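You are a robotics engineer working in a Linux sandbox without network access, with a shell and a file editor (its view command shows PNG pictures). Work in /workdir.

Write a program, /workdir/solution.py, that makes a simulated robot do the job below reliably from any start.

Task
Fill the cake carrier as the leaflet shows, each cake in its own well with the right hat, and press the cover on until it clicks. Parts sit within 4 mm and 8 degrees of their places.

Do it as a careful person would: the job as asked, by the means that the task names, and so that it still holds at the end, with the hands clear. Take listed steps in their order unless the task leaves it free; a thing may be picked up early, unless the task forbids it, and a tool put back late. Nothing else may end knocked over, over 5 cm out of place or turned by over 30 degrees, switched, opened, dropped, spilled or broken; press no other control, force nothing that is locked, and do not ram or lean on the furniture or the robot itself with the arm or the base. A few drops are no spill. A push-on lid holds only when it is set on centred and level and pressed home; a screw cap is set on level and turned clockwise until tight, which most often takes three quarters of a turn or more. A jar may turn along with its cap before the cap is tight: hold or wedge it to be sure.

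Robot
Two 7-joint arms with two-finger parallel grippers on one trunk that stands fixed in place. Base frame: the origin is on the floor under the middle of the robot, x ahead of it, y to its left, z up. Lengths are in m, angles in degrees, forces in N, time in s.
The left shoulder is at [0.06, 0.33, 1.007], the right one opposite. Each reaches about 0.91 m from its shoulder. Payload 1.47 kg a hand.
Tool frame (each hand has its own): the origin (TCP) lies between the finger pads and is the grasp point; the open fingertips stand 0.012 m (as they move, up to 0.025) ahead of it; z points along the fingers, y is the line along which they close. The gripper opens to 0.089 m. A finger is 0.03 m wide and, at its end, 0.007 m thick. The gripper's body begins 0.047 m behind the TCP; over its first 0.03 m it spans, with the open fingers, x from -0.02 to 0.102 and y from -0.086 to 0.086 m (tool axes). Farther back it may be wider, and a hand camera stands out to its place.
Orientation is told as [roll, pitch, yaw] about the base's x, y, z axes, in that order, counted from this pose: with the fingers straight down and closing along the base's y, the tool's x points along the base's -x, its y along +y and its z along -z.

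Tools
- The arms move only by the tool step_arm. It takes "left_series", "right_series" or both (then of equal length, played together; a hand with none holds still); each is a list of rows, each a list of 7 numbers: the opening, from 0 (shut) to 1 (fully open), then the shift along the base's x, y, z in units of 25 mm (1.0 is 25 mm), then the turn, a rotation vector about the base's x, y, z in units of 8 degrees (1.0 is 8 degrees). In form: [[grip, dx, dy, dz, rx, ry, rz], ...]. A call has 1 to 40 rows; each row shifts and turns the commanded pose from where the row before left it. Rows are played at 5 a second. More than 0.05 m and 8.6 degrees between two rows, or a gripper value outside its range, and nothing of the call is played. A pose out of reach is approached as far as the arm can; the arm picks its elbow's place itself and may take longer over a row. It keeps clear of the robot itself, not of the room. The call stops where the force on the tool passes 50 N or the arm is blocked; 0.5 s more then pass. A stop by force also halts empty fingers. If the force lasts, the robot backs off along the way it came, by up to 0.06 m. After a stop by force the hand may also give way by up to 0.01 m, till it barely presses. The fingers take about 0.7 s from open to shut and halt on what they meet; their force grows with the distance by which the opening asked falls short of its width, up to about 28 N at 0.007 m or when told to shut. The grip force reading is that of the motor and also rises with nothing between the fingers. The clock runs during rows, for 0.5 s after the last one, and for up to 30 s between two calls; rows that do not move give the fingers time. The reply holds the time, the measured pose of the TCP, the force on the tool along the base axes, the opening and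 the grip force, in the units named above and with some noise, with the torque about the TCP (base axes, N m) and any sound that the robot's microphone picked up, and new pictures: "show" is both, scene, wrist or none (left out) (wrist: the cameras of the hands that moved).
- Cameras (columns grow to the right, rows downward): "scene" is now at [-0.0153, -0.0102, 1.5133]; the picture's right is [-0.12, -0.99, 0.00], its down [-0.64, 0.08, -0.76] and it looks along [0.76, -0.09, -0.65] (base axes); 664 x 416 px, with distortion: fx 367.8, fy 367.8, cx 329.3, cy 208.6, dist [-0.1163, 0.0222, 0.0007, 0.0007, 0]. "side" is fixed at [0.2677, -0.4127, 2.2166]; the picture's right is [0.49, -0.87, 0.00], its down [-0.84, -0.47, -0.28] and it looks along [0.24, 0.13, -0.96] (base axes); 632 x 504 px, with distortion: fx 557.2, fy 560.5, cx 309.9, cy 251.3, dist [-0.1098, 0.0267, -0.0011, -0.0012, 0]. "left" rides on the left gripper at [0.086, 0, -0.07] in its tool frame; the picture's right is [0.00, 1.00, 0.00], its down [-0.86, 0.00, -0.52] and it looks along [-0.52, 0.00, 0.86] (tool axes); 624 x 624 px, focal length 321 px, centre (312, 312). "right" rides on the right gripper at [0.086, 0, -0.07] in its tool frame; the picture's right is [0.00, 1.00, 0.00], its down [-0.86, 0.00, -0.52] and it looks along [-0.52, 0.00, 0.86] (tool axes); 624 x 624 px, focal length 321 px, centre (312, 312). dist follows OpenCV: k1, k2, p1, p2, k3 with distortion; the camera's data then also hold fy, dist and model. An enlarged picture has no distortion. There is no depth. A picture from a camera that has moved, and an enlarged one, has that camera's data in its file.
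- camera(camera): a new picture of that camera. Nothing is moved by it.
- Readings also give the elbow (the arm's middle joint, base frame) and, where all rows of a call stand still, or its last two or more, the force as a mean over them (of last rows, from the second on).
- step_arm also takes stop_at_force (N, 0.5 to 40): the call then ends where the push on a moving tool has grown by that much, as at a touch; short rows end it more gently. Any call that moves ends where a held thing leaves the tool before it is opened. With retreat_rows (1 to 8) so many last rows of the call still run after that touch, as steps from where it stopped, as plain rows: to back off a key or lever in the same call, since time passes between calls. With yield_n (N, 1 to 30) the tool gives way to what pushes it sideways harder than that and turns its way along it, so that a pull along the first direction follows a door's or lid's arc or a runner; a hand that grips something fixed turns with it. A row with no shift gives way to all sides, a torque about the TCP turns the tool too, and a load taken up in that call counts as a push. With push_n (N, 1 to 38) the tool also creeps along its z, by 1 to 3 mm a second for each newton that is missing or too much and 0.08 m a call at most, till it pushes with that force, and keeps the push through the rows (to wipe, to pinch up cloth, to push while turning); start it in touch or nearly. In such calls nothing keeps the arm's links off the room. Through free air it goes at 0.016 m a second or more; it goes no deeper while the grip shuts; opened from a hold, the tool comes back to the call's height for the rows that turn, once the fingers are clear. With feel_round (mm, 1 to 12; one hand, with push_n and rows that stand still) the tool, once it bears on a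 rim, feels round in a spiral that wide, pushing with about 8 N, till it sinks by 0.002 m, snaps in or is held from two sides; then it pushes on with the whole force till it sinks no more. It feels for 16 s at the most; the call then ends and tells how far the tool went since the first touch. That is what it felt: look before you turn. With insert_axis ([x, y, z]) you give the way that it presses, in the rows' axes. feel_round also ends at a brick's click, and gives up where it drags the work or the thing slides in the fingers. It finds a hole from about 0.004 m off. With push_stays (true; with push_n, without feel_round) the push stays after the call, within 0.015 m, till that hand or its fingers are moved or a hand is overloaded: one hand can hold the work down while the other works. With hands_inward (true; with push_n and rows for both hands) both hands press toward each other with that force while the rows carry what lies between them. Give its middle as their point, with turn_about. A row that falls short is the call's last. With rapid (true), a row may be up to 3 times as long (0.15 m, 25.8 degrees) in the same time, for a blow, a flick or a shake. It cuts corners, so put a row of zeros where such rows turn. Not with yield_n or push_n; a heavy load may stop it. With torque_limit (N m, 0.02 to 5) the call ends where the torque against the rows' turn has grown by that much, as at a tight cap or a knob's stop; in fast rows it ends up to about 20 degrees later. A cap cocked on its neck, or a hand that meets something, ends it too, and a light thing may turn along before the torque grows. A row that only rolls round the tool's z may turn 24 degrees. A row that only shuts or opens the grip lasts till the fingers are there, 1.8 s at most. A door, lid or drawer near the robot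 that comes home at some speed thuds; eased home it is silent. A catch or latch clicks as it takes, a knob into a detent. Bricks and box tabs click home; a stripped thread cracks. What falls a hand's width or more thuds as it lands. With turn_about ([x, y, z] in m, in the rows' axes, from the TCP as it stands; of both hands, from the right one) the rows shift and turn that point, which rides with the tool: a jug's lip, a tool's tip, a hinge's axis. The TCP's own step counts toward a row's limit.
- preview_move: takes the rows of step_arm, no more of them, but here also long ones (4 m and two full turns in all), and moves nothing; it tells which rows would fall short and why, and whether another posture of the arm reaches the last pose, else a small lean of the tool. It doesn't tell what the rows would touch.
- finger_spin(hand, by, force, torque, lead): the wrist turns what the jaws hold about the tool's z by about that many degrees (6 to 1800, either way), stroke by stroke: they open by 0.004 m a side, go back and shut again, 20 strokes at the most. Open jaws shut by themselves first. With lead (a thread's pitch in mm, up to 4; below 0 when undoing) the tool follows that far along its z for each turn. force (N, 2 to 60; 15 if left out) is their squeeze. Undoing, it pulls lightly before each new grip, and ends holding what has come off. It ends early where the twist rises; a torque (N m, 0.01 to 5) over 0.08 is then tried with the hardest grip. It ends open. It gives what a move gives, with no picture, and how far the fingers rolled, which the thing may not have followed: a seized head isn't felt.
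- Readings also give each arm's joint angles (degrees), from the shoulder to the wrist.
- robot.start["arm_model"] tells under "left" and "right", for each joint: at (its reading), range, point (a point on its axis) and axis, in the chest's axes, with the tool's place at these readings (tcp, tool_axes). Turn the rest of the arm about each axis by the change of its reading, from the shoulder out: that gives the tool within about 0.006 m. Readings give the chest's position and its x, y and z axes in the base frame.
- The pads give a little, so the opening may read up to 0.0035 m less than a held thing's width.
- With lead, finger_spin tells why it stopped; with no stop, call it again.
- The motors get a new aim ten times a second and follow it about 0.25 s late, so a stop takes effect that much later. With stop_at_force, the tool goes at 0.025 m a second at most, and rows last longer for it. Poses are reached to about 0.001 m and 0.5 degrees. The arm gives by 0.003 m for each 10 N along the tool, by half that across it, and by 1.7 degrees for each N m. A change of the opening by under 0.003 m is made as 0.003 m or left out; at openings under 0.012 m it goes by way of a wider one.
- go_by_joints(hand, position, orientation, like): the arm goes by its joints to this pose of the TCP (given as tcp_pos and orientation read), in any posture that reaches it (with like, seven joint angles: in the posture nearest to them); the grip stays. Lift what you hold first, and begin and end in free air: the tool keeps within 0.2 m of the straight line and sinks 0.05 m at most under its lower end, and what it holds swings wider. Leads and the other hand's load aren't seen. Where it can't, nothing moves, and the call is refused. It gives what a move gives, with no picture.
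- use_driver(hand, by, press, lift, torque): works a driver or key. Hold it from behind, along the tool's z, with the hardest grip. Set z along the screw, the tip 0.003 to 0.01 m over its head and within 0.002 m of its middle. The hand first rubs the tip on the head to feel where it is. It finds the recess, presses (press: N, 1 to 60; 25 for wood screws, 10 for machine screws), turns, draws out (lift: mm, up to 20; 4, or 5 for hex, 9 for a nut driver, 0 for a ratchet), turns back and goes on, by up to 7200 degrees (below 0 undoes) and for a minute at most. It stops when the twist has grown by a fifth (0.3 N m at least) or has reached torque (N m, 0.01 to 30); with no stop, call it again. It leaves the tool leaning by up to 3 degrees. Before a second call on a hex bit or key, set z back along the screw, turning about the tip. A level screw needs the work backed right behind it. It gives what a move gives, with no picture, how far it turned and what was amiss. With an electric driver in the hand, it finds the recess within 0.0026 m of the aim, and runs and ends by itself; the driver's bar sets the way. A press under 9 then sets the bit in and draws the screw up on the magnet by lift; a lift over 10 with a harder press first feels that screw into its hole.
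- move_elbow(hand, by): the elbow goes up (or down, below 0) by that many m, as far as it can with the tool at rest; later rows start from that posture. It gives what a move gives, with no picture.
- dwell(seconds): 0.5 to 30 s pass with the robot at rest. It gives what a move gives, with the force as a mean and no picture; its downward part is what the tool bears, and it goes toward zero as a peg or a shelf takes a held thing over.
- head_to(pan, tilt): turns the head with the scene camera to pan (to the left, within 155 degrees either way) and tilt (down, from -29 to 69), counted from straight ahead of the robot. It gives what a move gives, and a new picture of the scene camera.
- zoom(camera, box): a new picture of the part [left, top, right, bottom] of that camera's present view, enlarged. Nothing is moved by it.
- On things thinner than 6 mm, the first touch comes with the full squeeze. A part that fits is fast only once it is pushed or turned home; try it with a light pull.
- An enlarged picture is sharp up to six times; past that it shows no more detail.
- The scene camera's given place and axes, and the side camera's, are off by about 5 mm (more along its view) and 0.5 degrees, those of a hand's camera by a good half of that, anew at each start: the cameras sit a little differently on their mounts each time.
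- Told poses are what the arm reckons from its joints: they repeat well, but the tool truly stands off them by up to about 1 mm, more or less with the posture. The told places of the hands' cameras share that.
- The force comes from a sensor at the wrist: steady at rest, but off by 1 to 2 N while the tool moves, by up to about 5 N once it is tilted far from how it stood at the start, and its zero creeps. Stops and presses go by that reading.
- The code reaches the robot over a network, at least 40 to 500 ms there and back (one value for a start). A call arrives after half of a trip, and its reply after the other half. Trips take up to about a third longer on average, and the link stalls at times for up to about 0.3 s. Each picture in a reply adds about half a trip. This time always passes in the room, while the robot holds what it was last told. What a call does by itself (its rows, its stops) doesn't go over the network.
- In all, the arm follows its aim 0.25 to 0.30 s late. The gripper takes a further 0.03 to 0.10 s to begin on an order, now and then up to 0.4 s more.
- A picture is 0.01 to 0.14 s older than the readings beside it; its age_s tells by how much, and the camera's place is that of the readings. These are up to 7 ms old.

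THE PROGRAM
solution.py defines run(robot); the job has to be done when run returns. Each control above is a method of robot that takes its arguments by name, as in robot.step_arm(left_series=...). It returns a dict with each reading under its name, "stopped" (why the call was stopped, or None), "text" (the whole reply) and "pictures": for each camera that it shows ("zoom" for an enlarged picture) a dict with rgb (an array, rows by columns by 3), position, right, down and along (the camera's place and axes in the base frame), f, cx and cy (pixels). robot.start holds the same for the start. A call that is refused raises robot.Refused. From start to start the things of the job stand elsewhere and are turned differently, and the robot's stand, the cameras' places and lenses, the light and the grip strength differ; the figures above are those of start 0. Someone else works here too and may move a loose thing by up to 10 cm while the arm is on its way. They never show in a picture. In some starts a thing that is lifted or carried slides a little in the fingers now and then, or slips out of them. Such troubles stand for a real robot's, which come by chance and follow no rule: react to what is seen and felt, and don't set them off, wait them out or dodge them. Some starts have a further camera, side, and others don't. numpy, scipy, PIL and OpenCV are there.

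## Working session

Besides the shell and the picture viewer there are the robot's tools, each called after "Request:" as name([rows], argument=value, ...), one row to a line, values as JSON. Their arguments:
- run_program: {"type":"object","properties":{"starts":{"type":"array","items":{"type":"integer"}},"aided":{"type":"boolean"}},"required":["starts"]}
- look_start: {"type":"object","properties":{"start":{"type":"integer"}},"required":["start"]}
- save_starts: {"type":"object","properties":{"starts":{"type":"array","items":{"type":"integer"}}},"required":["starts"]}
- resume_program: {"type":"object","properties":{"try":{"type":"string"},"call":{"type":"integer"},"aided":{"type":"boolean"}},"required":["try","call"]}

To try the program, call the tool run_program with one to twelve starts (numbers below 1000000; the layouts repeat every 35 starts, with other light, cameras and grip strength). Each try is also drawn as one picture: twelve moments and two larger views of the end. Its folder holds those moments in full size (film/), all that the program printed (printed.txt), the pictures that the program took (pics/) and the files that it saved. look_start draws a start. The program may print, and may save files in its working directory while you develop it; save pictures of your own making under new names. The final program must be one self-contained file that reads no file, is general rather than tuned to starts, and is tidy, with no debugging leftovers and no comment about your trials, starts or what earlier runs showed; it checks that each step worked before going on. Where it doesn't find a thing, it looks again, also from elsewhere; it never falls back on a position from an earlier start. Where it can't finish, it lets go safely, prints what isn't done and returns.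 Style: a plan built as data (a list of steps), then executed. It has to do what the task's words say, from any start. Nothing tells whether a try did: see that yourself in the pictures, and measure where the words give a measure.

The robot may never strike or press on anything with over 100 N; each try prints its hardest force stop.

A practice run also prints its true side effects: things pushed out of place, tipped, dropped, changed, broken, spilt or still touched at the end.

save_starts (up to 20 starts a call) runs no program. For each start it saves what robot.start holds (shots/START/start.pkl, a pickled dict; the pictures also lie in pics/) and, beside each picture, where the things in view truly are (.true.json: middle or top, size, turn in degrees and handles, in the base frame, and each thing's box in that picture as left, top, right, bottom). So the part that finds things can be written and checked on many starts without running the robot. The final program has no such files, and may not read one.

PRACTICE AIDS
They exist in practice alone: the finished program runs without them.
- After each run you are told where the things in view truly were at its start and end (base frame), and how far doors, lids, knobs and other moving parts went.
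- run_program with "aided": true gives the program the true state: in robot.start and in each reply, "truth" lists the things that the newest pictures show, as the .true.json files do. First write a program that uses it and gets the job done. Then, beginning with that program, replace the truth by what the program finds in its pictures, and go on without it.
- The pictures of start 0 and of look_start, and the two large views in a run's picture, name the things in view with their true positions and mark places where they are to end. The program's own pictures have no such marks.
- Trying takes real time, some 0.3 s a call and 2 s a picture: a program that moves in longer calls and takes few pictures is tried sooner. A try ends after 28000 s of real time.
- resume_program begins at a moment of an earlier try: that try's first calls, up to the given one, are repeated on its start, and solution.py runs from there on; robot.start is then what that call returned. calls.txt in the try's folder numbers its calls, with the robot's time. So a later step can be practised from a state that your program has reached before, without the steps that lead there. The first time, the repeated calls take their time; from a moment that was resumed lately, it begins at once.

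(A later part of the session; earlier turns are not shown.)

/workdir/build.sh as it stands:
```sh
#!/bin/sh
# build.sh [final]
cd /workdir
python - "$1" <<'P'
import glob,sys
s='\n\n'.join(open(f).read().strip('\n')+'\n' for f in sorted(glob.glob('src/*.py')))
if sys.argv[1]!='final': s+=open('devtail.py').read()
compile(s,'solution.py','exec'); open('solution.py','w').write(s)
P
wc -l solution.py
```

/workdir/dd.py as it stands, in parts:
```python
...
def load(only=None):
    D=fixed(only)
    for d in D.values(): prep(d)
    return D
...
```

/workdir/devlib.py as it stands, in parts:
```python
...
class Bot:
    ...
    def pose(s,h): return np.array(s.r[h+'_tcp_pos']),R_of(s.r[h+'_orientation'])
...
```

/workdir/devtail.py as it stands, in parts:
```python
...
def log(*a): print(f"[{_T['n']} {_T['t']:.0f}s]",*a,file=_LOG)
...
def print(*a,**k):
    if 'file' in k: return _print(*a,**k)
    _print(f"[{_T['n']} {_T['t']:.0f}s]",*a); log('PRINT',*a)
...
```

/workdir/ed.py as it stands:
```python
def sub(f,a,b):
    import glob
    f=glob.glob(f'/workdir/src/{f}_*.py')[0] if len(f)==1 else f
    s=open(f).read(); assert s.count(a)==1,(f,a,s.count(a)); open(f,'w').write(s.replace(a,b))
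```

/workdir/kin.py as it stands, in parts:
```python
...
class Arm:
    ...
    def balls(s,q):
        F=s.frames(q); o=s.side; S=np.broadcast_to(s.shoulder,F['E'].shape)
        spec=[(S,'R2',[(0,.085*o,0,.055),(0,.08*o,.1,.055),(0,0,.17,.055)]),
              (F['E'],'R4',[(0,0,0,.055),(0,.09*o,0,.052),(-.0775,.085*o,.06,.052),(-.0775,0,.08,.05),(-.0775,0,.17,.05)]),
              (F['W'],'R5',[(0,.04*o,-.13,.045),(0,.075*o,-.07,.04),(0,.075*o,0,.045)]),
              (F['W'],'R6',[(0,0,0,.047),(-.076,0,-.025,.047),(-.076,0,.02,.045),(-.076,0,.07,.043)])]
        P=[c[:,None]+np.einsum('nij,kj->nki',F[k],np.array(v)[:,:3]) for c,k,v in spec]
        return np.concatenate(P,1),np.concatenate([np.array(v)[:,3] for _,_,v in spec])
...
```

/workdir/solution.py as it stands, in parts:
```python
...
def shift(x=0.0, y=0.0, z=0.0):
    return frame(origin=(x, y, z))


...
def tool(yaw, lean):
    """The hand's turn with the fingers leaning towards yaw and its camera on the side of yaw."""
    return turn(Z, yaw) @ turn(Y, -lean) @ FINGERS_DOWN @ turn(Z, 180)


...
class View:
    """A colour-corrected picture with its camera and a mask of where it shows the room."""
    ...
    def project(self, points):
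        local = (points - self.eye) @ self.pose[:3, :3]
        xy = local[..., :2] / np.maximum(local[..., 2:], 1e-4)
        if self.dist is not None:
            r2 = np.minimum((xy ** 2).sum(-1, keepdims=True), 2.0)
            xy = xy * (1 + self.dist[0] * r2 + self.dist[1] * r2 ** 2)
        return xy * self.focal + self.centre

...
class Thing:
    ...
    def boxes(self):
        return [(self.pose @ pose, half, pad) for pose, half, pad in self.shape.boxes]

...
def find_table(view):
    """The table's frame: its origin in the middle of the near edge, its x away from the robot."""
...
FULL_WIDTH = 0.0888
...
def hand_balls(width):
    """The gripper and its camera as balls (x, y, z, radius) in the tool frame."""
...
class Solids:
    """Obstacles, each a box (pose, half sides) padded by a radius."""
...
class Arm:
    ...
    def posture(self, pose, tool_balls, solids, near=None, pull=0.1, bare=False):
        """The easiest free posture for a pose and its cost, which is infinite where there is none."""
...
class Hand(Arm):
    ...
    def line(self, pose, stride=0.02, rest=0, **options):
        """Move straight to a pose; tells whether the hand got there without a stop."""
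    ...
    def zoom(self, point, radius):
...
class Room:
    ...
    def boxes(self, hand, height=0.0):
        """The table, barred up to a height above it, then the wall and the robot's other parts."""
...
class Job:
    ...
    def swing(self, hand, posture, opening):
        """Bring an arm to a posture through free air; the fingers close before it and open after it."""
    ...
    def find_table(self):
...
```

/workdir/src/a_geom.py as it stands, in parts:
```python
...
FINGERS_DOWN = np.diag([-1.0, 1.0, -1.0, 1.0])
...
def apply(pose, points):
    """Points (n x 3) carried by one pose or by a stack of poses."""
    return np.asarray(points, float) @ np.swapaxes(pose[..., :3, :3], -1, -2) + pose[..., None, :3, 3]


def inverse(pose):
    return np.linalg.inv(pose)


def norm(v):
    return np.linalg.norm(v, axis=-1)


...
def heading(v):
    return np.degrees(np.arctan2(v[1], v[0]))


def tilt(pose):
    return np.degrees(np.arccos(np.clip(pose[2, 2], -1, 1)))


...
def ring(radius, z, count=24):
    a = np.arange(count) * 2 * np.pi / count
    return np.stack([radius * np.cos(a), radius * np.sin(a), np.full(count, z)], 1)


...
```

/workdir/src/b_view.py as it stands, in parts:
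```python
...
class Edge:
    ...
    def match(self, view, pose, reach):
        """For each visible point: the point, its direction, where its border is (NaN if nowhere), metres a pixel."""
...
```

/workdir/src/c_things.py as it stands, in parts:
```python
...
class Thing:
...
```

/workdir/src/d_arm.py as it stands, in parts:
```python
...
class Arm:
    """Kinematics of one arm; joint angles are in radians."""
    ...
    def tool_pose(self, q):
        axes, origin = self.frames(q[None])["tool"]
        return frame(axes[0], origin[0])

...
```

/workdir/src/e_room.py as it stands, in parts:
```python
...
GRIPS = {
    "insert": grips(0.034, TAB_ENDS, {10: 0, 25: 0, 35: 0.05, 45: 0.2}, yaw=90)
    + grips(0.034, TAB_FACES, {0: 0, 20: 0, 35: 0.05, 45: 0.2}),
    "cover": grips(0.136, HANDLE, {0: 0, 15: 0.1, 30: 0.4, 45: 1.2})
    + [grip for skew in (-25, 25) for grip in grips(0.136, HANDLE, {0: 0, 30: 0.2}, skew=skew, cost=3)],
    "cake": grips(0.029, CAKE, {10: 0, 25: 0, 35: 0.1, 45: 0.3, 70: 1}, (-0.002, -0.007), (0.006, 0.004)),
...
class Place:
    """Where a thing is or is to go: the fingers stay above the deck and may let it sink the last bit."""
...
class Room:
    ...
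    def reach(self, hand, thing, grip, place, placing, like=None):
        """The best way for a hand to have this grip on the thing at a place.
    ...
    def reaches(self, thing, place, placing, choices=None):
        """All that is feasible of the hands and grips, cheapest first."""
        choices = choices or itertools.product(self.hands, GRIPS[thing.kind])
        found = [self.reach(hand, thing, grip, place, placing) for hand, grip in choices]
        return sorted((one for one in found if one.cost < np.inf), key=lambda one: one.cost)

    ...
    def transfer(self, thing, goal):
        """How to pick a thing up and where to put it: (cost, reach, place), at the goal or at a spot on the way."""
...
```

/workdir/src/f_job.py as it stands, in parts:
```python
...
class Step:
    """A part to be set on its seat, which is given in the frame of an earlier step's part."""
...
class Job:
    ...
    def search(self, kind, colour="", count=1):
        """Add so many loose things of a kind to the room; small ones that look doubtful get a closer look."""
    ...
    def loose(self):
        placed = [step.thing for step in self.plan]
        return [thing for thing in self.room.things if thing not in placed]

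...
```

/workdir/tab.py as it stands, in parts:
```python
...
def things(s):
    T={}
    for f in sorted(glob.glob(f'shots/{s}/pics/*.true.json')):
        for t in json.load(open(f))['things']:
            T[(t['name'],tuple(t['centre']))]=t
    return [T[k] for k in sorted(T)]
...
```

View /tmp/m.png

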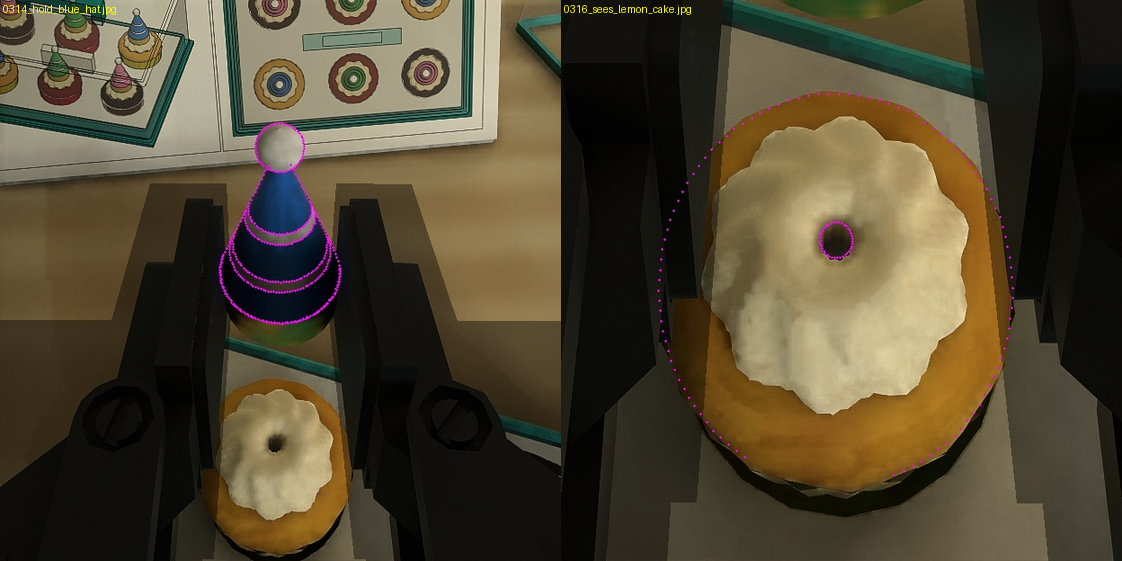

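View /workdir/runs/021_start8/film.png

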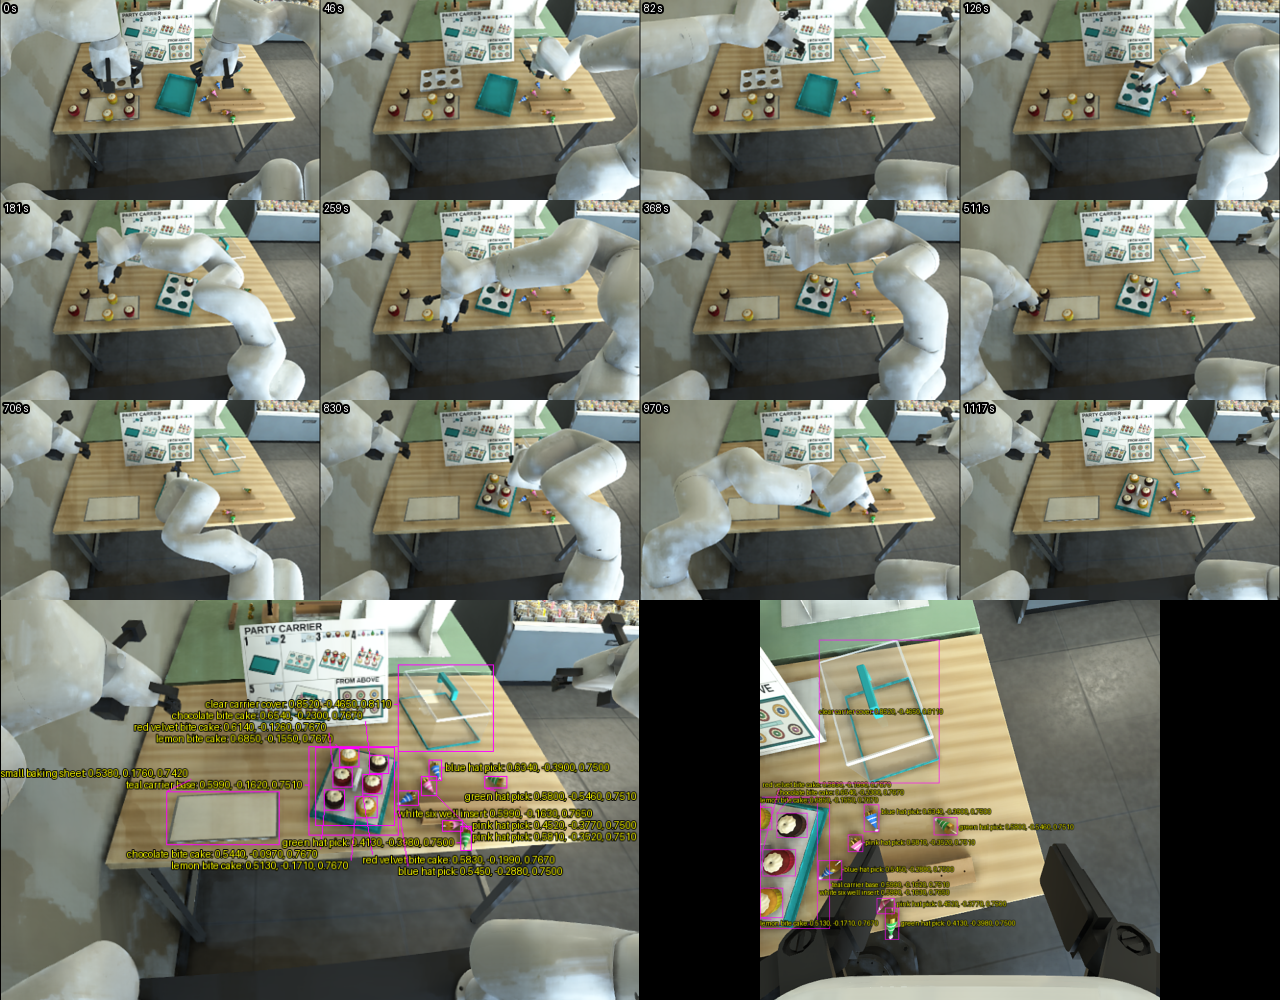

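```bash
cd /workdir && cat >> dd.py <<'E'
class FakeRobot:
    class Refused(Exception): pass
    def __init__(s,start): s.start=start
def state(f):
    d=pickle.load(open(f,'rb')); st=d['start'] or pickle.load(open(sorted(glob.glob(os.path.dirname(f)+'/*insert.pkl'))[0],'rb'))['start']
    job=Job(FakeRobot(st)); job.room.table=d['table']; job.room.things=[Thing(*t) for t in d['things']]
    for n,h in job.hands.items():
        h.home=d['homes'][n]; h.q=d['joints'][n]
    for k,c,host,seat,th in d['plan']:
        job.plan.append(Step(k,c,job.plan[host] if host is not None else None,seat,job.room.things[th] if th is not None else None))
    return job
E
cat > a.py <<'E'
from dd import *
import re
for f in sorted(glob.glob('runs/02[01]_start*/st/*hat.pkl')):
    job=state(f); step=next(s for s in job.plan if not s.thing)
    n=int(os.path.basename(f)[:4])
    L=[l for l in open(os.path.dirname(f)+'/../log.txt') if int(re.match(r'\[(\d+)',l)[1])>=n]
    L=L[[i for i,l in enumerate(L) if 'DO ' in l][0]+1:]
    end=[i for i,l in enumerate(L) if 'DO ' in l or 'LET GO' in l][0]; L=L[:end]
    tr=[l for l in L if 'transfer' in l][-1]; m=re.search(r'(left|right) lean (\d+)',tr)
    if not m or int(m[2])<78: continue
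    short=re.search(r'short (\S+)',[l for l in L if 'lower' in l][-1])[1]
    hand=job.hands[m[1]]
    gs=[g for g in GRIPS['hat'] if abs(tilt(g.pose@FINGERS_DOWN)-int(m[2]))<1]
    print(f,m[0],'short',short)
    for g in gs[:6:2]:
        r=job.room.reach(hand,Thing('hat',step.colour),g,step.place,True)
        if r.cost==np.inf: continue
        out=[]
        for t in job.room.things:
            if t.kind=='cake' and t is not step.host.thing:
                p=apply(inverse(r.pose)@t.pose,np.vstack([ring(.008,.046),ring(.018,.04)]))
                k=norm(p[:,:2]).argmin()
                if norm(p[k,:2])<.07: out.append(((p[k]*1000).round().tolist(),round(norm(p[k,:2])*1000)))
        print('   cost %.2f'%r.cost,out)
E
python a.py
```

```text
runs/020_start0/st/0253_hat.pkl right lean 78 short 0.8
   cost 0.81 [([-20.0, -58.0, 36.0], 61), ([-32.0, -4.0, -47.0], 32)]
   cost 0.94 [([-20.0, -58.0, 35.0], 61), ([-32.0, -4.0, -48.0], 32)]
   cost 1.06 [([-20.0, -58.0, 35.0], 61), ([-32.0, -4.0, -48.0], 32)]
runs/020_start0/st/0277_hat.pkl right lean 78 short -0.0
   cost 0.31 [([-27.0, 55.0, 2.0], 61), ([-5.0, 7.0, 106.0], 9)]
   cost 0.43 [([-27.0, 55.0, 1.0], 61), ([-5.0, 7.0, 105.0], 9)]
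   cost 0.55 [([-27.0, 55.0, 1.0], 61), ([-5.0, 7.0, 104.0], 9)]
runs/020_start0/st/0320_hat.pkl right lean 78 short 0.9
   cost 0.33 [([-17.0, -55.0, 51.0], 58), ([-5.0, 5.0, 106.0], 7), ([-27.0, 55.0, 5.0], 61), ([-2.0, -31.0, 122.0], 31)]
   cost 0.45 [([-17.0, -55.0, 51.0], 58), ([-5.0, 5.0, 105.0], 7), ([-27.0, 55.0, 4.0], 61), ([-2.0, -31.0, 121.0], 31)]
   cost 0.57 [([-17.0, -55.0, 50.0], 58), ([-5.0, 5.0, 104.0], 7), ([-27.0, 55.0, 3.0], 61), ([-2.0, -31.0, 121.0], 31)]
runs/020_start0/st/0363_hat.pkl right lean 78 short 0.1
   cost 0.35 [([-6.0, 12.0, 98.0], 14), ([-16.0, -52.0, 55.0], 54), ([-1.0, -22.0, 125.0], 22)]
   cost 0.48 [([-7.0, 12.0, 98.0], 14), ([-16.0, -52.0, 54.0], 54), ([-1.0, -22.0, 124.0], 22)]
   cost 0.60 [([-7.0, 12.0, 97.0], 14), ([-16.0, -52.0, 53.0], 54), ([-0.0, -22.0, 128.0], 22)]
runs/020_start3/st/0352_hat.pkl right lean 78 short 0.2
   cost 1.15 [([-31.0, 44.0, -16.0], 54), ([-8.0, 30.0, 91.0], 31)]
   cost 1.27 [([-31.0, 44.0, -16.0], 54), ([-8.0, 30.0, 90.0], 31)]
   cost 1.39 [([-32.0, 44.0, -17.0], 54), ([-9.0, 30.0, 90.0], 31)]
runs/020_start3/st/0466_hat.pkl right lean 78 short 0.1
   cost 0.96 [([-8.0, 31.0, 92.0], 32), ([-1.0, 1.0, 123.0], 2), ([-13.0, -42.0, 70.0], 44), ([10.0, -57.0, 178.0], 58)]
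   cost 1.08 [([-8.0, 31.0, 92.0], 32), ([-1.0, 1.0, 123.0], 2), ([-13.0, -42.0, 70.0], 44), ([10.0, -57.0, 177.0], 58)]
   cost 1.20 [([-8.0, 31.0, 91.0], 32), ([-2.0, 1.0, 122.0], 2), ([-13.0, -42.0, 69.0], 44), ([10.0, -57.0, 177.0], 58)]
runs/020_start4/st/0315_hat.pkl right lean 78 short -0.3
   cost 0.59 [([2.0, 0.0, 107.0], 2), ([-5.0, -59.0, 106.0], 59), ([-31.0, -2.0, -43.0], 31), ([-21.0, -63.0, 33.0], 66)]
   cost 0.72 [([1.0, 0.0, 106.0], 1), ([-5.0, -59.0, 105.0], 59), ([-31.0, -2.0, -43.0], 31), ([-21.0, -63.0, 32.0], 66)]
   cost 0.85 [([1.0, 0.0, 106.0], 1), ([-5.0, -59.0, 104.0], 59), ([-31.0, -2.0, -44.0], 31), ([-21.0, -63.0, 32.0], 66)]
runs/020_start4/st/0339_hat.pkl left lean 78 short 0.4
   cost 0.39 [([12.0, 1.0, 183.0], 12), ([7.0, -39.0, 164.0], 40), ([-16.0, 57.0, 58.0], 59), ([-1.0, 28.0, 123.0], 28), ([-7.0, -10.0, 96.0], 13)]
   cost 0.51 [([11.0, 1.0, 182.0], 11), ([7.0, -39.0, 163.0], 40), ([-16.0, 57.0, 57.0], 59), ([-2.0, 28.0, 123.0], 28), ([-7.0, -10.0, 96.0], 13)]
   cost 0.63 [([11.0, 1.0, 181.0], 11), ([7.0, -39.0, 162.0], 40), ([-16.0, 57.0, 56.0], 59), ([-2.0, 28.0, 122.0], 28), ([-7.0, -10.0, 95.0], 13)]
runs/021_start10/st/0270_hat.pkl right lean 78 short -0.3
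   cost 1.23 [([-27.0, 55.0, 1.0], 62), ([-32.0, -16.0, -50.0], 36), ([-43.0, 30.0, -73.0], 52), ([-17.0, -52.0, 49.0], 55)]
   cost 1.38 [([-27.0, 55.0, 0.0], 62), ([-32.0, -16.0, -50.0], 36), ([-43.0, 30.0, -73.0], 52), ([-17.0, -52.0, 48.0], 55)]
   cost 1.44 [([-27.0, 55.0, -1.0], 62), ([-32.0, -16.0, -51.0], 36), ([-43.0, 30.0, -74.0], 52), ([-17.0, -52.0, 48.0], 55)]
runs/021_start10/st/0323_hat.pkl right lean 78 short -0.1
   cost 1.14 [([-17.0, -56.0, 50.0], 58), ([-32.0, -18.0, -49.0], 36)]
   cost 1.26 [([-17.0, -56.0, 49.0], 58), ([-32.0, -18.0, -49.0], 36)]
   cost 1.39 [([-17.0, -56.0, 48.0], 58), ([-32.0, -18.0, -50.0], 36)]
runs/021_start10/st/0349_hat.pkl right lean 78 short 0.2
   cost 0.54 [([-17.0, -56.0, 50.0], 59), ([-5.0, 5.0, 106.0], 7), ([-27.0, 54.0, 4.0], 60), ([-1.0, -30.0, 124.0], 30)]
   cost 0.66 [([-17.0, -56.0, 49.0], 59), ([-5.0, 5.0, 106.0], 7), ([-27.0, 54.0, 3.0], 60), ([-1.0, -30.0, 123.0], 30)]
   cost 0.78 [([-17.0, -56.0, 49.0], 59), ([-5.0, 5.0, 105.0], 7), ([-27.0, 54.0, 2.0], 60), ([-1.0, -30.0, 123.0], 30)]
runs/021_start10/st/0393_hat.pkl left lean 78 short 0.5
   cost 0.52 [([-5.0, -6.0, 104.0], 8), ([-26.0, -57.0, 7.0], 63)]
   cost 0.64 [([-5.0, -6.0, 103.0], 8), ([-26.0, -57.0, 7.0], 63)]
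   cost 0.76 [([-5.0, -6.0, 103.0], 8), ([-26.0, -57.0, 6.0], 63)]
runs/021_start11/st/0402_hat.pkl left lean 78 short 0.6
   cost 0.45 [([12.0, 33.0, 186.0], 35), ([-19.0, 61.0, 38.0], 64), ([9.0, -9.0, 169.0], 13), ([-3.0, 48.0, 114.0], 48), ([-3.0, 1.0, 111.0], 4)]
   cost 0.57 [([12.0, 33.0, 185.0], 35), ([-19.0, 61.0, 37.0], 64), ([9.0, -9.0, 169.0], 13), ([-3.0, 48.0, 113.0], 48), ([-4.0, 1.0, 110.0], 4)]
   cost 0.70 [([12.0, 33.0, 185.0], 35), ([-19.0, 61.0, 37.0], 64), ([9.0, -9.0, 168.0], 13), ([-3.0, 48.0, 113.0], 48), ([-4.0, 1.0, 110.0], 4)]
runs/021_start2/st/0239_hat.pkl right lean 78 short 12.4
   cost 1.05 [([-50.0, -28.0, -107.0], 57), ([-26.0, 59.0, 4.0], 65), ([-50.0, 26.0, -138.0], 57), ([-30.0, -15.0, -43.0], 34), ([-41.0, 38.0, -65.0], 56)]
   cost 1.18 [([-50.0, -28.0, -108.0], 57), ([-26.0, 59.0, 3.0], 65), ([-51.0, 26.0, -138.0], 57), ([-30.0, -15.0, -44.0], 34), ([-41.0, 38.0, -65.0], 56)]
   cost 1.31 [([-50.0, -28.0, -109.0], 58), ([-26.0, 59.0, 3.0], 65), ([-51.0, 26.0, -139.0], 57), ([-31.0, -15.0, -45.0], 34), ([-41.0, 38.0, -66.0], 56)]
runs/021_start2/st/0339_hat.pkl right lean 78 short 11.4
   cost 1.16 [([-25.0, 61.0, 8.0], 66), ([-41.0, 41.0, -66.0], 58), ([-30.0, -12.0, -45.0], 33), ([-55.0, 25.0, -133.0], 61), ([-46.0, -29.0, -119.0], 55)]
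   cost 1.29 [([-26.0, 61.0, 7.0], 66), ([-41.0, 41.0, -67.0], 58), ([-31.0, -12.0, -45.0], 33), ([-56.0, 25.0, -134.0], 61), ([-46.0, -29.0, -120.0], 55)]
   cost 1.42 [([-26.0, 61.0, 6.0], 66), ([-41.0, 41.0, -68.0], 59), ([-31.0, -12.0, -46.0], 33), ([-56.0, 25.0, -135.0], 61), ([-47.0, -29.0, -120.0], 55)]
runs/021_start2/st/0550_hat.pkl right lean 78 short 0.1
   cost 0.81 [([2.0, 1.0, 106.0], 2), ([-6.0, -63.0, 97.0], 63), ([-22.0, -62.0, 25.0], 65), ([-30.0, 1.0, -43.0], 30)]
   cost 0.93 [([1.0, 1.0, 106.0], 2), ([-7.0, -63.0, 97.0], 63), ([-22.0, -62.0, 24.0], 65), ([-30.0, 1.0, -43.0], 30)]
   cost 1.06 [([1.0, 1.0, 105.0], 1), ([-7.0, -63.0, 96.0], 63), ([-22.0, -62.0, 24.0], 65), ([-30.0, 1.0, -44.0], 30)]
runs/021_start2/st/0591_hat.pkl left lean 78 short 0.4
   cost 0.62 [([10.0, 0.0, 176.0], 10), ([6.0, -51.0, 155.0], 51), ([-0.0, 19.0, 126.0], 19), ([-8.0, -16.0, 91.0], 18), ([-14.0, 55.0, 63.0], 56)]
   cost 0.74 [([10.0, 0.0, 175.0], 10), ([6.0, -51.0, 154.0], 51), ([-0.0, 19.0, 126.0], 19), ([-8.0, -16.0, 90.0], 18), ([-14.0, 55.0, 62.0], 56)]
   cost 0.86 [([10.0, 0.0, 174.0], 10), ([6.0, -51.0, 154.0], 51), ([-1.0, 19.0, 125.0], 19), ([-8.0, -16.0, 89.0], 18), ([-14.0, 55.0, 62.0], 56)]
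runs/021_start5/st/0276_hat.pkl right lean 78 short 0.2
   cost 0.56 [([-26.0, 56.0, 8.0], 62), ([-5.0, 5.0, 105.0], 7)]
   cost 0.68 [([-26.0, 56.0, 7.0], 62), ([-5.0, 5.0, 105.0], 7)]
   cost 0.80 [([-26.0, 56.0, 7.0], 62), ([-5.0, 5.0, 104.0], 7)]
runs/021_start5/st/0300_hat.pkl right lean 78 short -1.2
   cost 0.52 [([-18.0, -54.0, 44.0], 57), ([-6.0, 7.0, 97.0], 9), ([-2.0, -30.0, 118.0], 30), ([-27.0, 54.0, 2.0], 61)]
   cost 0.60 [([-18.0, -54.0, 44.0], 57), ([-7.0, 7.0, 96.0], 9), ([-2.0, -30.0, 117.0], 30), ([-27.0, 54.0, 1.0], 61)]
   cost 0.72 [([-18.0, -54.0, 43.0], 57), ([-7.0, 7.0, 96.0], 10), ([-2.0, -30.0, 117.0], 30), ([-27.0, 54.0, 0.0], 61)]
runs/021_start5/st/0341_hat.pkl left lean 78 short 0.3
   cost 0.66 [([-4.0, -2.0, 106.0], 5), ([-25.0, -55.0, 9.0], 60)]
   cost 0.79 [([-5.0, -2.0, 106.0], 5), ([-26.0, -55.0, 8.0], 60)]
   cost 0.93 [([-5.0, -2.0, 105.0], 5), ([-26.0, -55.0, 8.0], 60)]
runs/021_start7/st/0342_hat.pkl left lean 78 short 0.9
   cost 0.78 [([-7.0, -15.0, 94.0], 16), ([-31.0, 22.0, -45.0], 38), ([-29.0, -55.0, -7.0], 63), ([-42.0, -27.0, -70.0], 50)]
   cost 0.90 [([-7.0, -15.0, 93.0], 16), ([-31.0, 22.0, -45.0], 38), ([-29.0, -55.0, -7.0], 63), ([-43.0, -27.0, -71.0], 50)]
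   cost 1.04 [([-8.0, -15.0, 93.0], 16), ([-31.0, 22.0, -46.0], 38), ([-29.0, -55.0, -8.0], 63), ([-43.0, -27.0, -71.0], 50)]
runs/021_start7/st/0389_hat.pkl right lean 78 short 0.4
   cost 0.28 [([-25.0, 61.0, 9.0], 66), ([9.0, 12.0, 169.0], 15), ([-4.0, 1.0, 108.0], 5)]
   cost 0.40 [([-25.0, 61.0, 9.0], 66), ([9.0, 12.0, 168.0], 15), ([-5.0, 1.0, 108.0], 5)]
   cost 0.52 [([-26.0, 61.0, 8.0], 66), ([8.0, 12.0, 168.0], 14), ([-5.0, 1.0, 107.0], 5)]
runs/021_start7/st/0415_hat.pkl right lean 78 short 0.6
   cost 0.28 [([7.0, -0.0, 161.0], 7), ([-0.0, 0.0, 99.0], 0), ([11.0, -47.0, 180.0], 48), ([-5.0, -53.0, 107.0], 53), ([-20.0, -60.0, 34.0], 64)]
   cost 0.40 [([7.0, -0.0, 160.0], 7), ([-0.0, 0.0, 99.0], 0), ([11.0, -47.0, 180.0], 48), ([-5.0, -53.0, 107.0], 53), ([-20.0, -60.0, 34.0], 64)]
   cost 0.52 [([7.0, -0.0, 160.0], 7), ([-0.0, 0.0, 98.0], 0), ([11.0, -47.0, 179.0], 48), ([-5.0, -53.0, 106.0], 53), ([-20.0, -60.0, 33.0], 64)]
runs/021_start8/st/0299_hat.pkl right lean 78 short 14.7
   cost 1.36 [([-26.0, 61.0, 4.0], 66), ([-42.0, 37.0, -68.0], 56), ([-31.0, -15.0, -48.0], 35), ([-52.0, 27.0, -143.0], 58), ([-51.0, -26.0, -113.0], 58)]
   cost 1.49 [([-26.0, 61.0, 3.0], 66), ([-42.0, 37.0, -69.0], 56), ([-32.0, -15.0, -49.0], 35), ([-52.0, 27.0, -143.0], 58), ([-51.0, -26.0, -114.0], 58)]
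   cost 1.61 [([-27.0, 61.0, 2.0], 66), ([-42.0, 37.0, -69.0], 56), ([-32.0, -15.0, -49.0], 35), ([-52.0, 27.0, -144.0], 58), ([-52.0, -26.0, -114.0], 58)]
runs/021_start8/st/0397_hat.pkl right lean 78 short 13.6
   cost 1.20 [([-27.0, 58.0, -2.0], 65), ([-42.0, 29.0, -70.0], 51), ([-31.0, -20.0, -46.0], 37), ([-51.0, 13.0, -142.0], 53), ([-50.0, -39.0, -110.0], 64)]
   cost 1.39 [([-32.0, 18.0, -51.0], 37), ([-42.0, -31.0, -68.0], 52), ([-27.0, -56.0, 2.0], 62)]
   cost 1.51 [([-32.0, 18.0, -52.0], 37), ([-42.0, -31.0, -69.0], 52), ([-27.0, -56.0, 2.0], 62)]
runs/021_start8/st/0495_hat.pkl right lean 78 short 13.6
   cost 1.32 [([-26.0, 60.0, 4.0], 66), ([-41.0, 36.0, -67.0], 55), ([-31.0, -15.0, -46.0], 34), ([-51.0, 24.0, -142.0], 56), ([-51.0, -28.0, -114.0], 59)]
   cost 1.42 [([-26.0, 60.0, 3.0], 66), ([-41.0, 36.0, -67.0], 55), ([-31.0, -15.0, -47.0], 35), ([-51.0, 24.0, -142.0], 57), ([-52.0, -28.0, -115.0], 59)]
   cost 1.55 [([-26.0, 60.0, 3.0], 66), ([-42.0, 36.0, -68.0], 55), ([-31.0, -15.0, -48.0], 35), ([-51.0, 24.0, -143.0], 57), ([-52.0, -28.0, -116.0], 59)]
runs/021_start9/st/0332_hat.pkl right lean 78 short -0.0
   cost 0.37 [([5.0, 63.0, 150.0], 63), ([-31.0, 49.0, -16.0], 58), ([-8.0, 22.0, 91.0], 24)]
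   cost 0.49 [([4.0, 63.0, 149.0], 63), ([-31.0, 49.0, -17.0], 58), ([-8.0, 22.0, 91.0], 24)]
   cost 0.61 [([7.0, 39.0, 162.0], 40), ([-28.0, 56.0, -4.0], 63), ([-7.0, 10.0, 97.0], 12)]
runs/021_start9/st/0356_hat.pkl right lean 78 short -0.3
   cost 0.35 [([-12.0, -46.0, 73.0], 48), ([12.0, 7.0, 187.0], 14), ([-9.0, 26.0, 88.0], 27), ([0.0, -3.0, 131.0], 3)]
   cost 0.47 [([-12.0, -46.0, 72.0], 48), ([12.0, 7.0, 186.0], 14), ([-9.0, 26.0, 87.0], 27), ([0.0, -3.0, 130.0], 3)]
   cost 0.59 [([-12.0, -46.0, 72.0], 48), ([12.0, 7.0, 185.0], 14), ([-9.0, 26.0, 86.0], 27), ([0.0, -3.0, 130.0], 3)]
```

```bash
cd /workdir && ./build.sh final && cat >> solution.py <<'E'
import pickle
def run(robot):
    job=Job(robot); job.room.table=job.find_table(); h=job.hands['right']; out=[]
    robot.head_to(pan=-25,tilt=15)
    for yaw in (65,-25,-115,155):
        pose=shift(.48,-.24,1.2)@tool(yaw,0)
        q,c=h.posture(pose,hand_balls(FULL_WIDTH),Solids(job.room.boxes(h)))
        print(yaw,c)
        if q is None: continue
        job.swing(h,q,0.024); h.line(h.aim,show='scene'); v=View(h.reply['pictures']['scene'],np.ones(3))
        u=v.project(apply(h.pose,[[0,0,-.13]]))[0]
        p=robot.zoom(camera='scene',box=[float(u[0]-110),float(max(u[1]-110,0)),float(u[0]+110),float(min(u[1]+110,415))])['pictures']['zoom']
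        out.append((p,h.pose,h.joints))
    pickle.dump((out,robot.start),open('g.pkl','wb'))
E
```

```text
1538 solution.py
```

Request:
run_program(starts=[0])

```text
start 0: the program ran to its end; ended at 26 s after 15 calls; force stops 0; side effects: none; picture: runs/022_start0/film.png
truly, at the start (base frame, m): teal carrier base middle [0.674, -0.088, 0.751], turned 93.0 degrees; white six well insert middle [0.775, 0.228, 0.761], turned -89.0 degrees; lemon bite cake middle [0.628, 0.232, 0.767], turned -88.0 degrees; blue hat pick middle [0.724, -0.506, 0.75], turned -86.0 degrees; red velvet bite cake middle [0.511, 0.326, 0.767], turned 150.0 degrees; green hat pick middle [0.701, -0.44, 0.75], turned -139.0 degrees; chocolate bite cake middle [0.609, 0.321, 0.767], turned 6.0 degrees; pink hat pick middle [0.544, -0.156, 0.75], turned 0.0 degrees; chocolate bite cake middle [0.611, 0.139, 0.767], turned -40.0 degrees; pink hat pick middle [0.543, -0.594, 0.751], turned 126.0 degrees; red velvet bite cake middle [0.502, 0.13, 0.765], turned -94.0 degrees; green hat pick middle [0.804, -0.297, 0.751], turned -169.0 degrees; lemon bite cake middle [0.531, 0.241, 0.767], turned 4.0 degrees; blue hat pick middle [0.694, -0.239, 0.751], turned -4.0 degrees; clear carrier cover middle [0.86, -0.425, 0.811], turned -162.0 degrees; pick block middle [0.596, -0.377, 0.752], turned -87.0 degrees
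truly, at the end (base frame, m): teal carrier base middle [0.674, -0.088, 0.751], turned 93.0 degrees; white six well insert middle [0.775, 0.228, 0.761], turned -89.0 degrees; lemon bite cake middle [0.628, 0.232, 0.767], turned -88.0 degrees; blue hat pick middle [0.724, -0.506, 0.75], turned -86.0 degrees; red velvet bite cake middle [0.511, 0.326, 0.767], turned 150.0 degrees; green hat pick middle [0.701, -0.44, 0.75], turned -139.0 degrees; chocolate bite cake middle [0.609, 0.321, 0.767], turned 6.0 degrees; pink hat pick middle [0.544, -0.156, 0.75], turned 0.0 degrees; chocolate bite cake middle [0.611, 0.139, 0.767], turned -40.0 degrees; pink hat pick middle [0.543, -0.594, 0.751], turned 126.0 degrees; red velvet bite cake middle [0.502, 0.13, 0.765], turned -94.0 degrees; green hat pick middle [0.804, -0.297, 0.751], turned -169.0 degrees; lemon bite cake middle [0.531, 0.241, 0.767], turned 4.0 degrees; blue hat pick middle [0.694, -0.239, 0.751], turned -4.0 degrees; clear carrier cover middle [0.86, -0.425, 0.811], turned -162.0 degrees; small baking sheet middle [0.587, 0.23, 0.742], turned -88.0 degrees
65 0.09499336436668371
-25 0.08018895592865632
-115 0.21397898745919114
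155 0.27057782895069826
```

```bash
cd /workdir && cat > a.py <<'E'
from dd import *
out,start=pickle.load(open('runs/022_start0/g.pkl','rb')); arm=Arm(start,'right'); ims=[]
for p,pose,q in out:
    v=View(p,np.ones(3)); im=np.ascontiguousarray((255*(np.asarray(p['rgb'])/255.)**.55).astype(np.uint8))
    P,R=arm.balls(q[None],hand_balls(.024))
    for c,r in zip(P[0],R):
        if r>.01:
            u=v.project(c); cv2.circle(im,tuple(u.astype(int).tolist()),int(r*v.focal[0]/((c-v.eye)@v.pose[:3,2])),(255,0,0),1)
    for z in np.arange(0,-.21,-.05):
        u=v.project(apply(pose,[[0,0,z]]))[0]; cv2.circle(im,tuple(u.astype(int).tolist()),3,(0,255,0),-1)
    ims.append(cv2.resize(im,(700,700)))
cv2.imwrite('/tmp/m.png',np.vstack([np.hstack(ims[:2]),np.hstack(ims[2:])])[...,::-1])
E
python a.py
```

```text
(no output)
```

View /tmp/m.png

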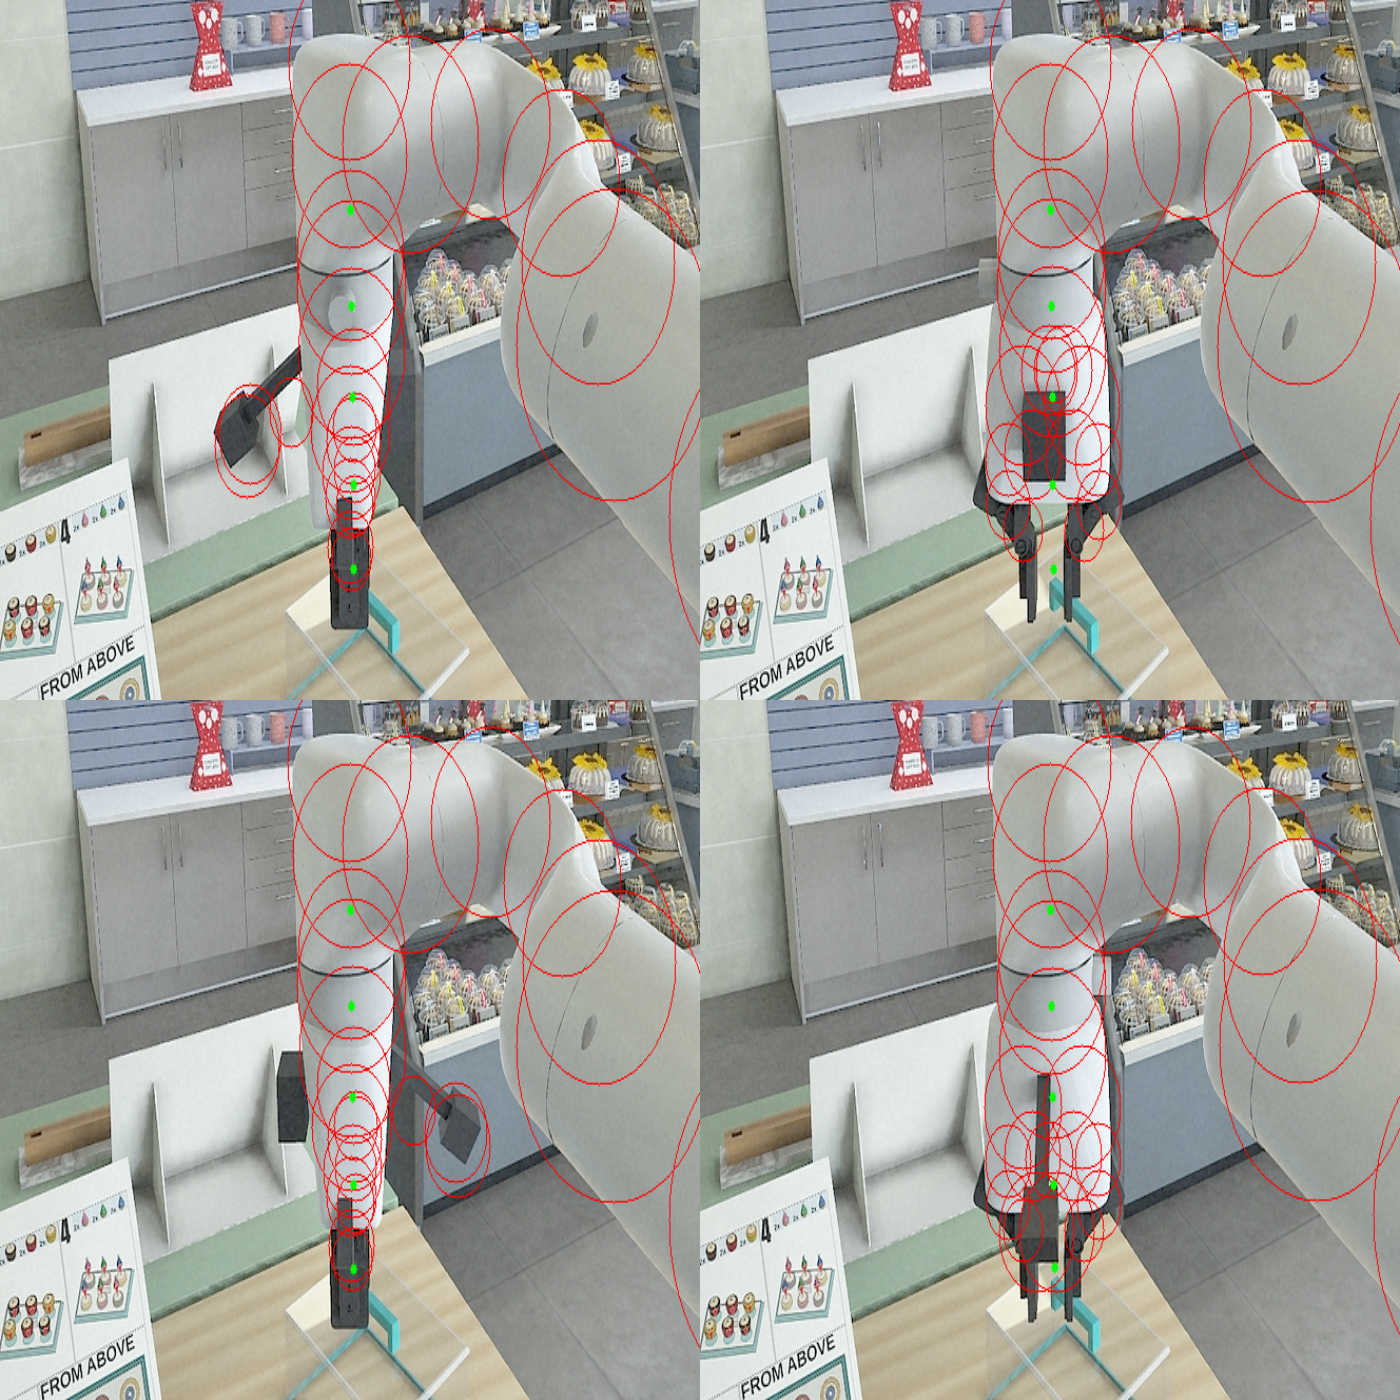

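```bash
cd /workdir && python - <<'E'
from ed import sub
sub('d',"""(0, 0.024, -0.095, 0.032), (0.086, 0.007, -0.076, 0.027)])""","""(0, 0.024, -0.095, 0.032), (0.086, 0.007, -0.076, 0.027), (0, 0.04, -0.17, 0.02),
        (-0.048, 0.006, -0.09, 0.02), (-0.048, 0.006, -0.114, 0.02)])""")
E
cat > a.py <<'E'
from dd import *
job=state('runs/021_start8/st/0173_cake.pkl'); h=job.hands['right']; L=job.hands['left']
print(job.room.table[:3,3],heading(job.room.table[:,0]),L.tool_pose(L.home)[:3,3],h.tool_pose(h.home)[:3,3],np.degrees(h.home).round(),np.degrees(L.home).round())
q=np.radians([82,1,-4,126,18,59,21]); print(h.tool_pose(q)[:3,3])
step=next(s for s in job.plan if not s.thing); th=[t for t in job.loose() if str(t)==str(step)][0]
for r in job.room.reaches(th,Place(th.pose),False)[:30:3]: print(r.hand.name,r.cost,np.degrees(r.posture).round())
r=job.room.transfer(th,step.place)[1]
print(r.hand.name,np.degrees(r.posture).round())
E
python a.py; sed -n '133,137p;173,181p' runs/021_start8/calls.txt; for s in 5 11; do cat runs/021_start$s/printed.txt; grep -A40 -m1 "DO cover" runs/021_start$s/log.txt | grep -v "guesses\|found\|sees True.*\(cake\|hat\)" | cut -c1-200; done
```

```text
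[ 0.392 -0.146  0.74 ] -1.5000000000000002 [0.5153 0.2387 1.1057] [ 0.5162 -0.5662  1.1002] [-14. -21. -14. 134.  14.  25. -26.] [-31. -31.  34. 129.  30.  49. -24.]
[0.0979 0.1041 0.9081]
right 0.96507894731379 [ 46.  58.  15.  65. -41.  17.  32.]
right 1.3322738930708349 [ 47.  58.  14.  64. -38.  18.  30.]
right 1.8640828648321308 [ 62.  70.  12.  60.  55. -34. -54.]
left 2.0061934882199144 [ 76.  11. -80. 135.  19.  35.  -6.]
left 2.2513757020646588 [ 77.  11. -82. 135.  19.  36.  -6.]
left 2.45212085889764 [ 70.  74. -97. 150. -59. -69. 100.]
left 2.6583513052564567 [ 70.  74. -97. 150. -59. -69. 100.]
left 2.809894890871509 [ 93.  31. -95. 143.  71.  32. -54.]
left 3.0389392767202787 [ 97.  35. -91. 146.  93.  21. -58.]
left 3.348682192984458 [ 47.  40. -43. 163.  10. -76.  32.]
right [ 47.  59.  14.  64. -39.  18.  30.]
133 256.5 s zoom
134 259.4 s go_by_joints
135 261.9 s go_by_joints
136 263.3 s go_by_joints
137 266.6 s go_by_joints
173 335.9 s zoom
174 339.4 s step_arm
175 346.4 s go_by_joints
176 349.8 s go_by_joints
177 352.5 s go_by_joints
178 353.5 s step_arm
179 353.8 s zoom
180 367.9 s go_by_joints
181 369.4 s go_by_joints
[382 801s] the grip on the cover missed
[409 856s] the grip on the cover missed
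[466 976s] the cover does not go into its place
[497 1042s] the cover does not go into its place
[528 1106s] the cover does not go into its place
[559 1169s] the cover does not go into its place
[589 1232s] the grip on the cover missed
[616 1288s] the grip on the cover missed
[618 1292s] Not in place: cover
calls 618 sim 1292s real 1310s cpu 75s
[371 774s] DO cover
[371 774s]   transfer cover [ 0.837 -0.446  0.796] 7.0 right lean 25 w0.016 cost 3.8 tool-tilt 25 via [ 0.802 -0.386  0.74 ]
[376 785s]   sees True cover q0.83 at [ 0.838 -0.447  0.811] tilt 0 err [-0.5  0.7  0.1] ttilt 0 dyaw -0.4
[379 795s]   lower short -0.0 xy [0.3 0.3] ang 0.3 F [-1.9  0.2  0.1] w 0.0465
[382 801s] PRINT the grip on the cover missed
[382 801s] LET GO
[384 806s] SURVEY
[393 819s] REVIEW
[396 826s]   sees True base q0.98 at [ 0.725 -0.09   0.751] tilt 0 err [-0.2 -0.2  0.1] ttilt 0 dyaw 0.4
[396 826s]   sees True insert q0.98 at [ 0.724 -0.09   0.765] tilt 0 err [-0.6 -0.4  0. ] ttilt 0 dyaw -0.6
[396 826s] REVIEW
[399 829s]   sees True base q0.99 at [ 0.725 -0.09   0.751] tilt 0 err [-0.3  0.   0.2] ttilt 0 dyaw 0.3
[399 829s]   sees True insert q1.00 at [ 0.724 -0.09   0.765] tilt 0 err [-0.7 -0.2  0.1] ttilt 0 dyaw -0.6
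[52 98s] the grip on the insert missed
[486 916s] the grip on the cover missed
[513 966s] the grip on the cover missed
[540 1017s] the grip on the cover missed
[567 1070s] the grip on the cover missed
[569 1075s] Not in place: cover
calls 569 sim 1075s real 1050s cpu 80s
[476 892s] DO cover
[476 892s]   transfer cover [ 0.77  -0.418  0.796] 6.6 right lean 25 w0.016 cost 3.7 tool-tilt 25 via [ 0.74  -0.304  0.74 ]
[480 901s]   sees True cover q0.79 at [ 0.769 -0.419  0.811] tilt 0 err [-0.4  0.4  0.2] ttilt 0 dyaw 0.1
[483 911s]   lower short -0.1 xy [ 0.1 -0.2] ang 0.3 F [-0.7  0.2  0.1] w 0.0461
[486 916s] PRINT the grip on the cover missed
[486 916s] LET GO
[488 921s] SURVEY
[497 932s] REVIEW
[500 938s]   sees True base q0.88 at [ 0.714 -0.019  0.751] tilt 0 err [0.1 0.5 0.1] ttilt 0 dyaw 0.2
[500 938s]   sees True insert q1.00 at [ 0.714 -0.02   0.765] tilt 0 err [-0.   0.2  0.2] ttilt 0 dyaw 0.0
[500 938s] REVIEW
[503 941s]   sees True base q0.88 at [ 0.714 -0.019  0.751] tilt 0 err [0.1 0.5 0.2] ttilt 0 dyaw 0.2
[503 941s]   sees True insert q1.00 at [ 0.714 -0.02   0.765] tilt 0 err [-0.   0.2  0.3] ttilt 0 dyaw 0.0
```

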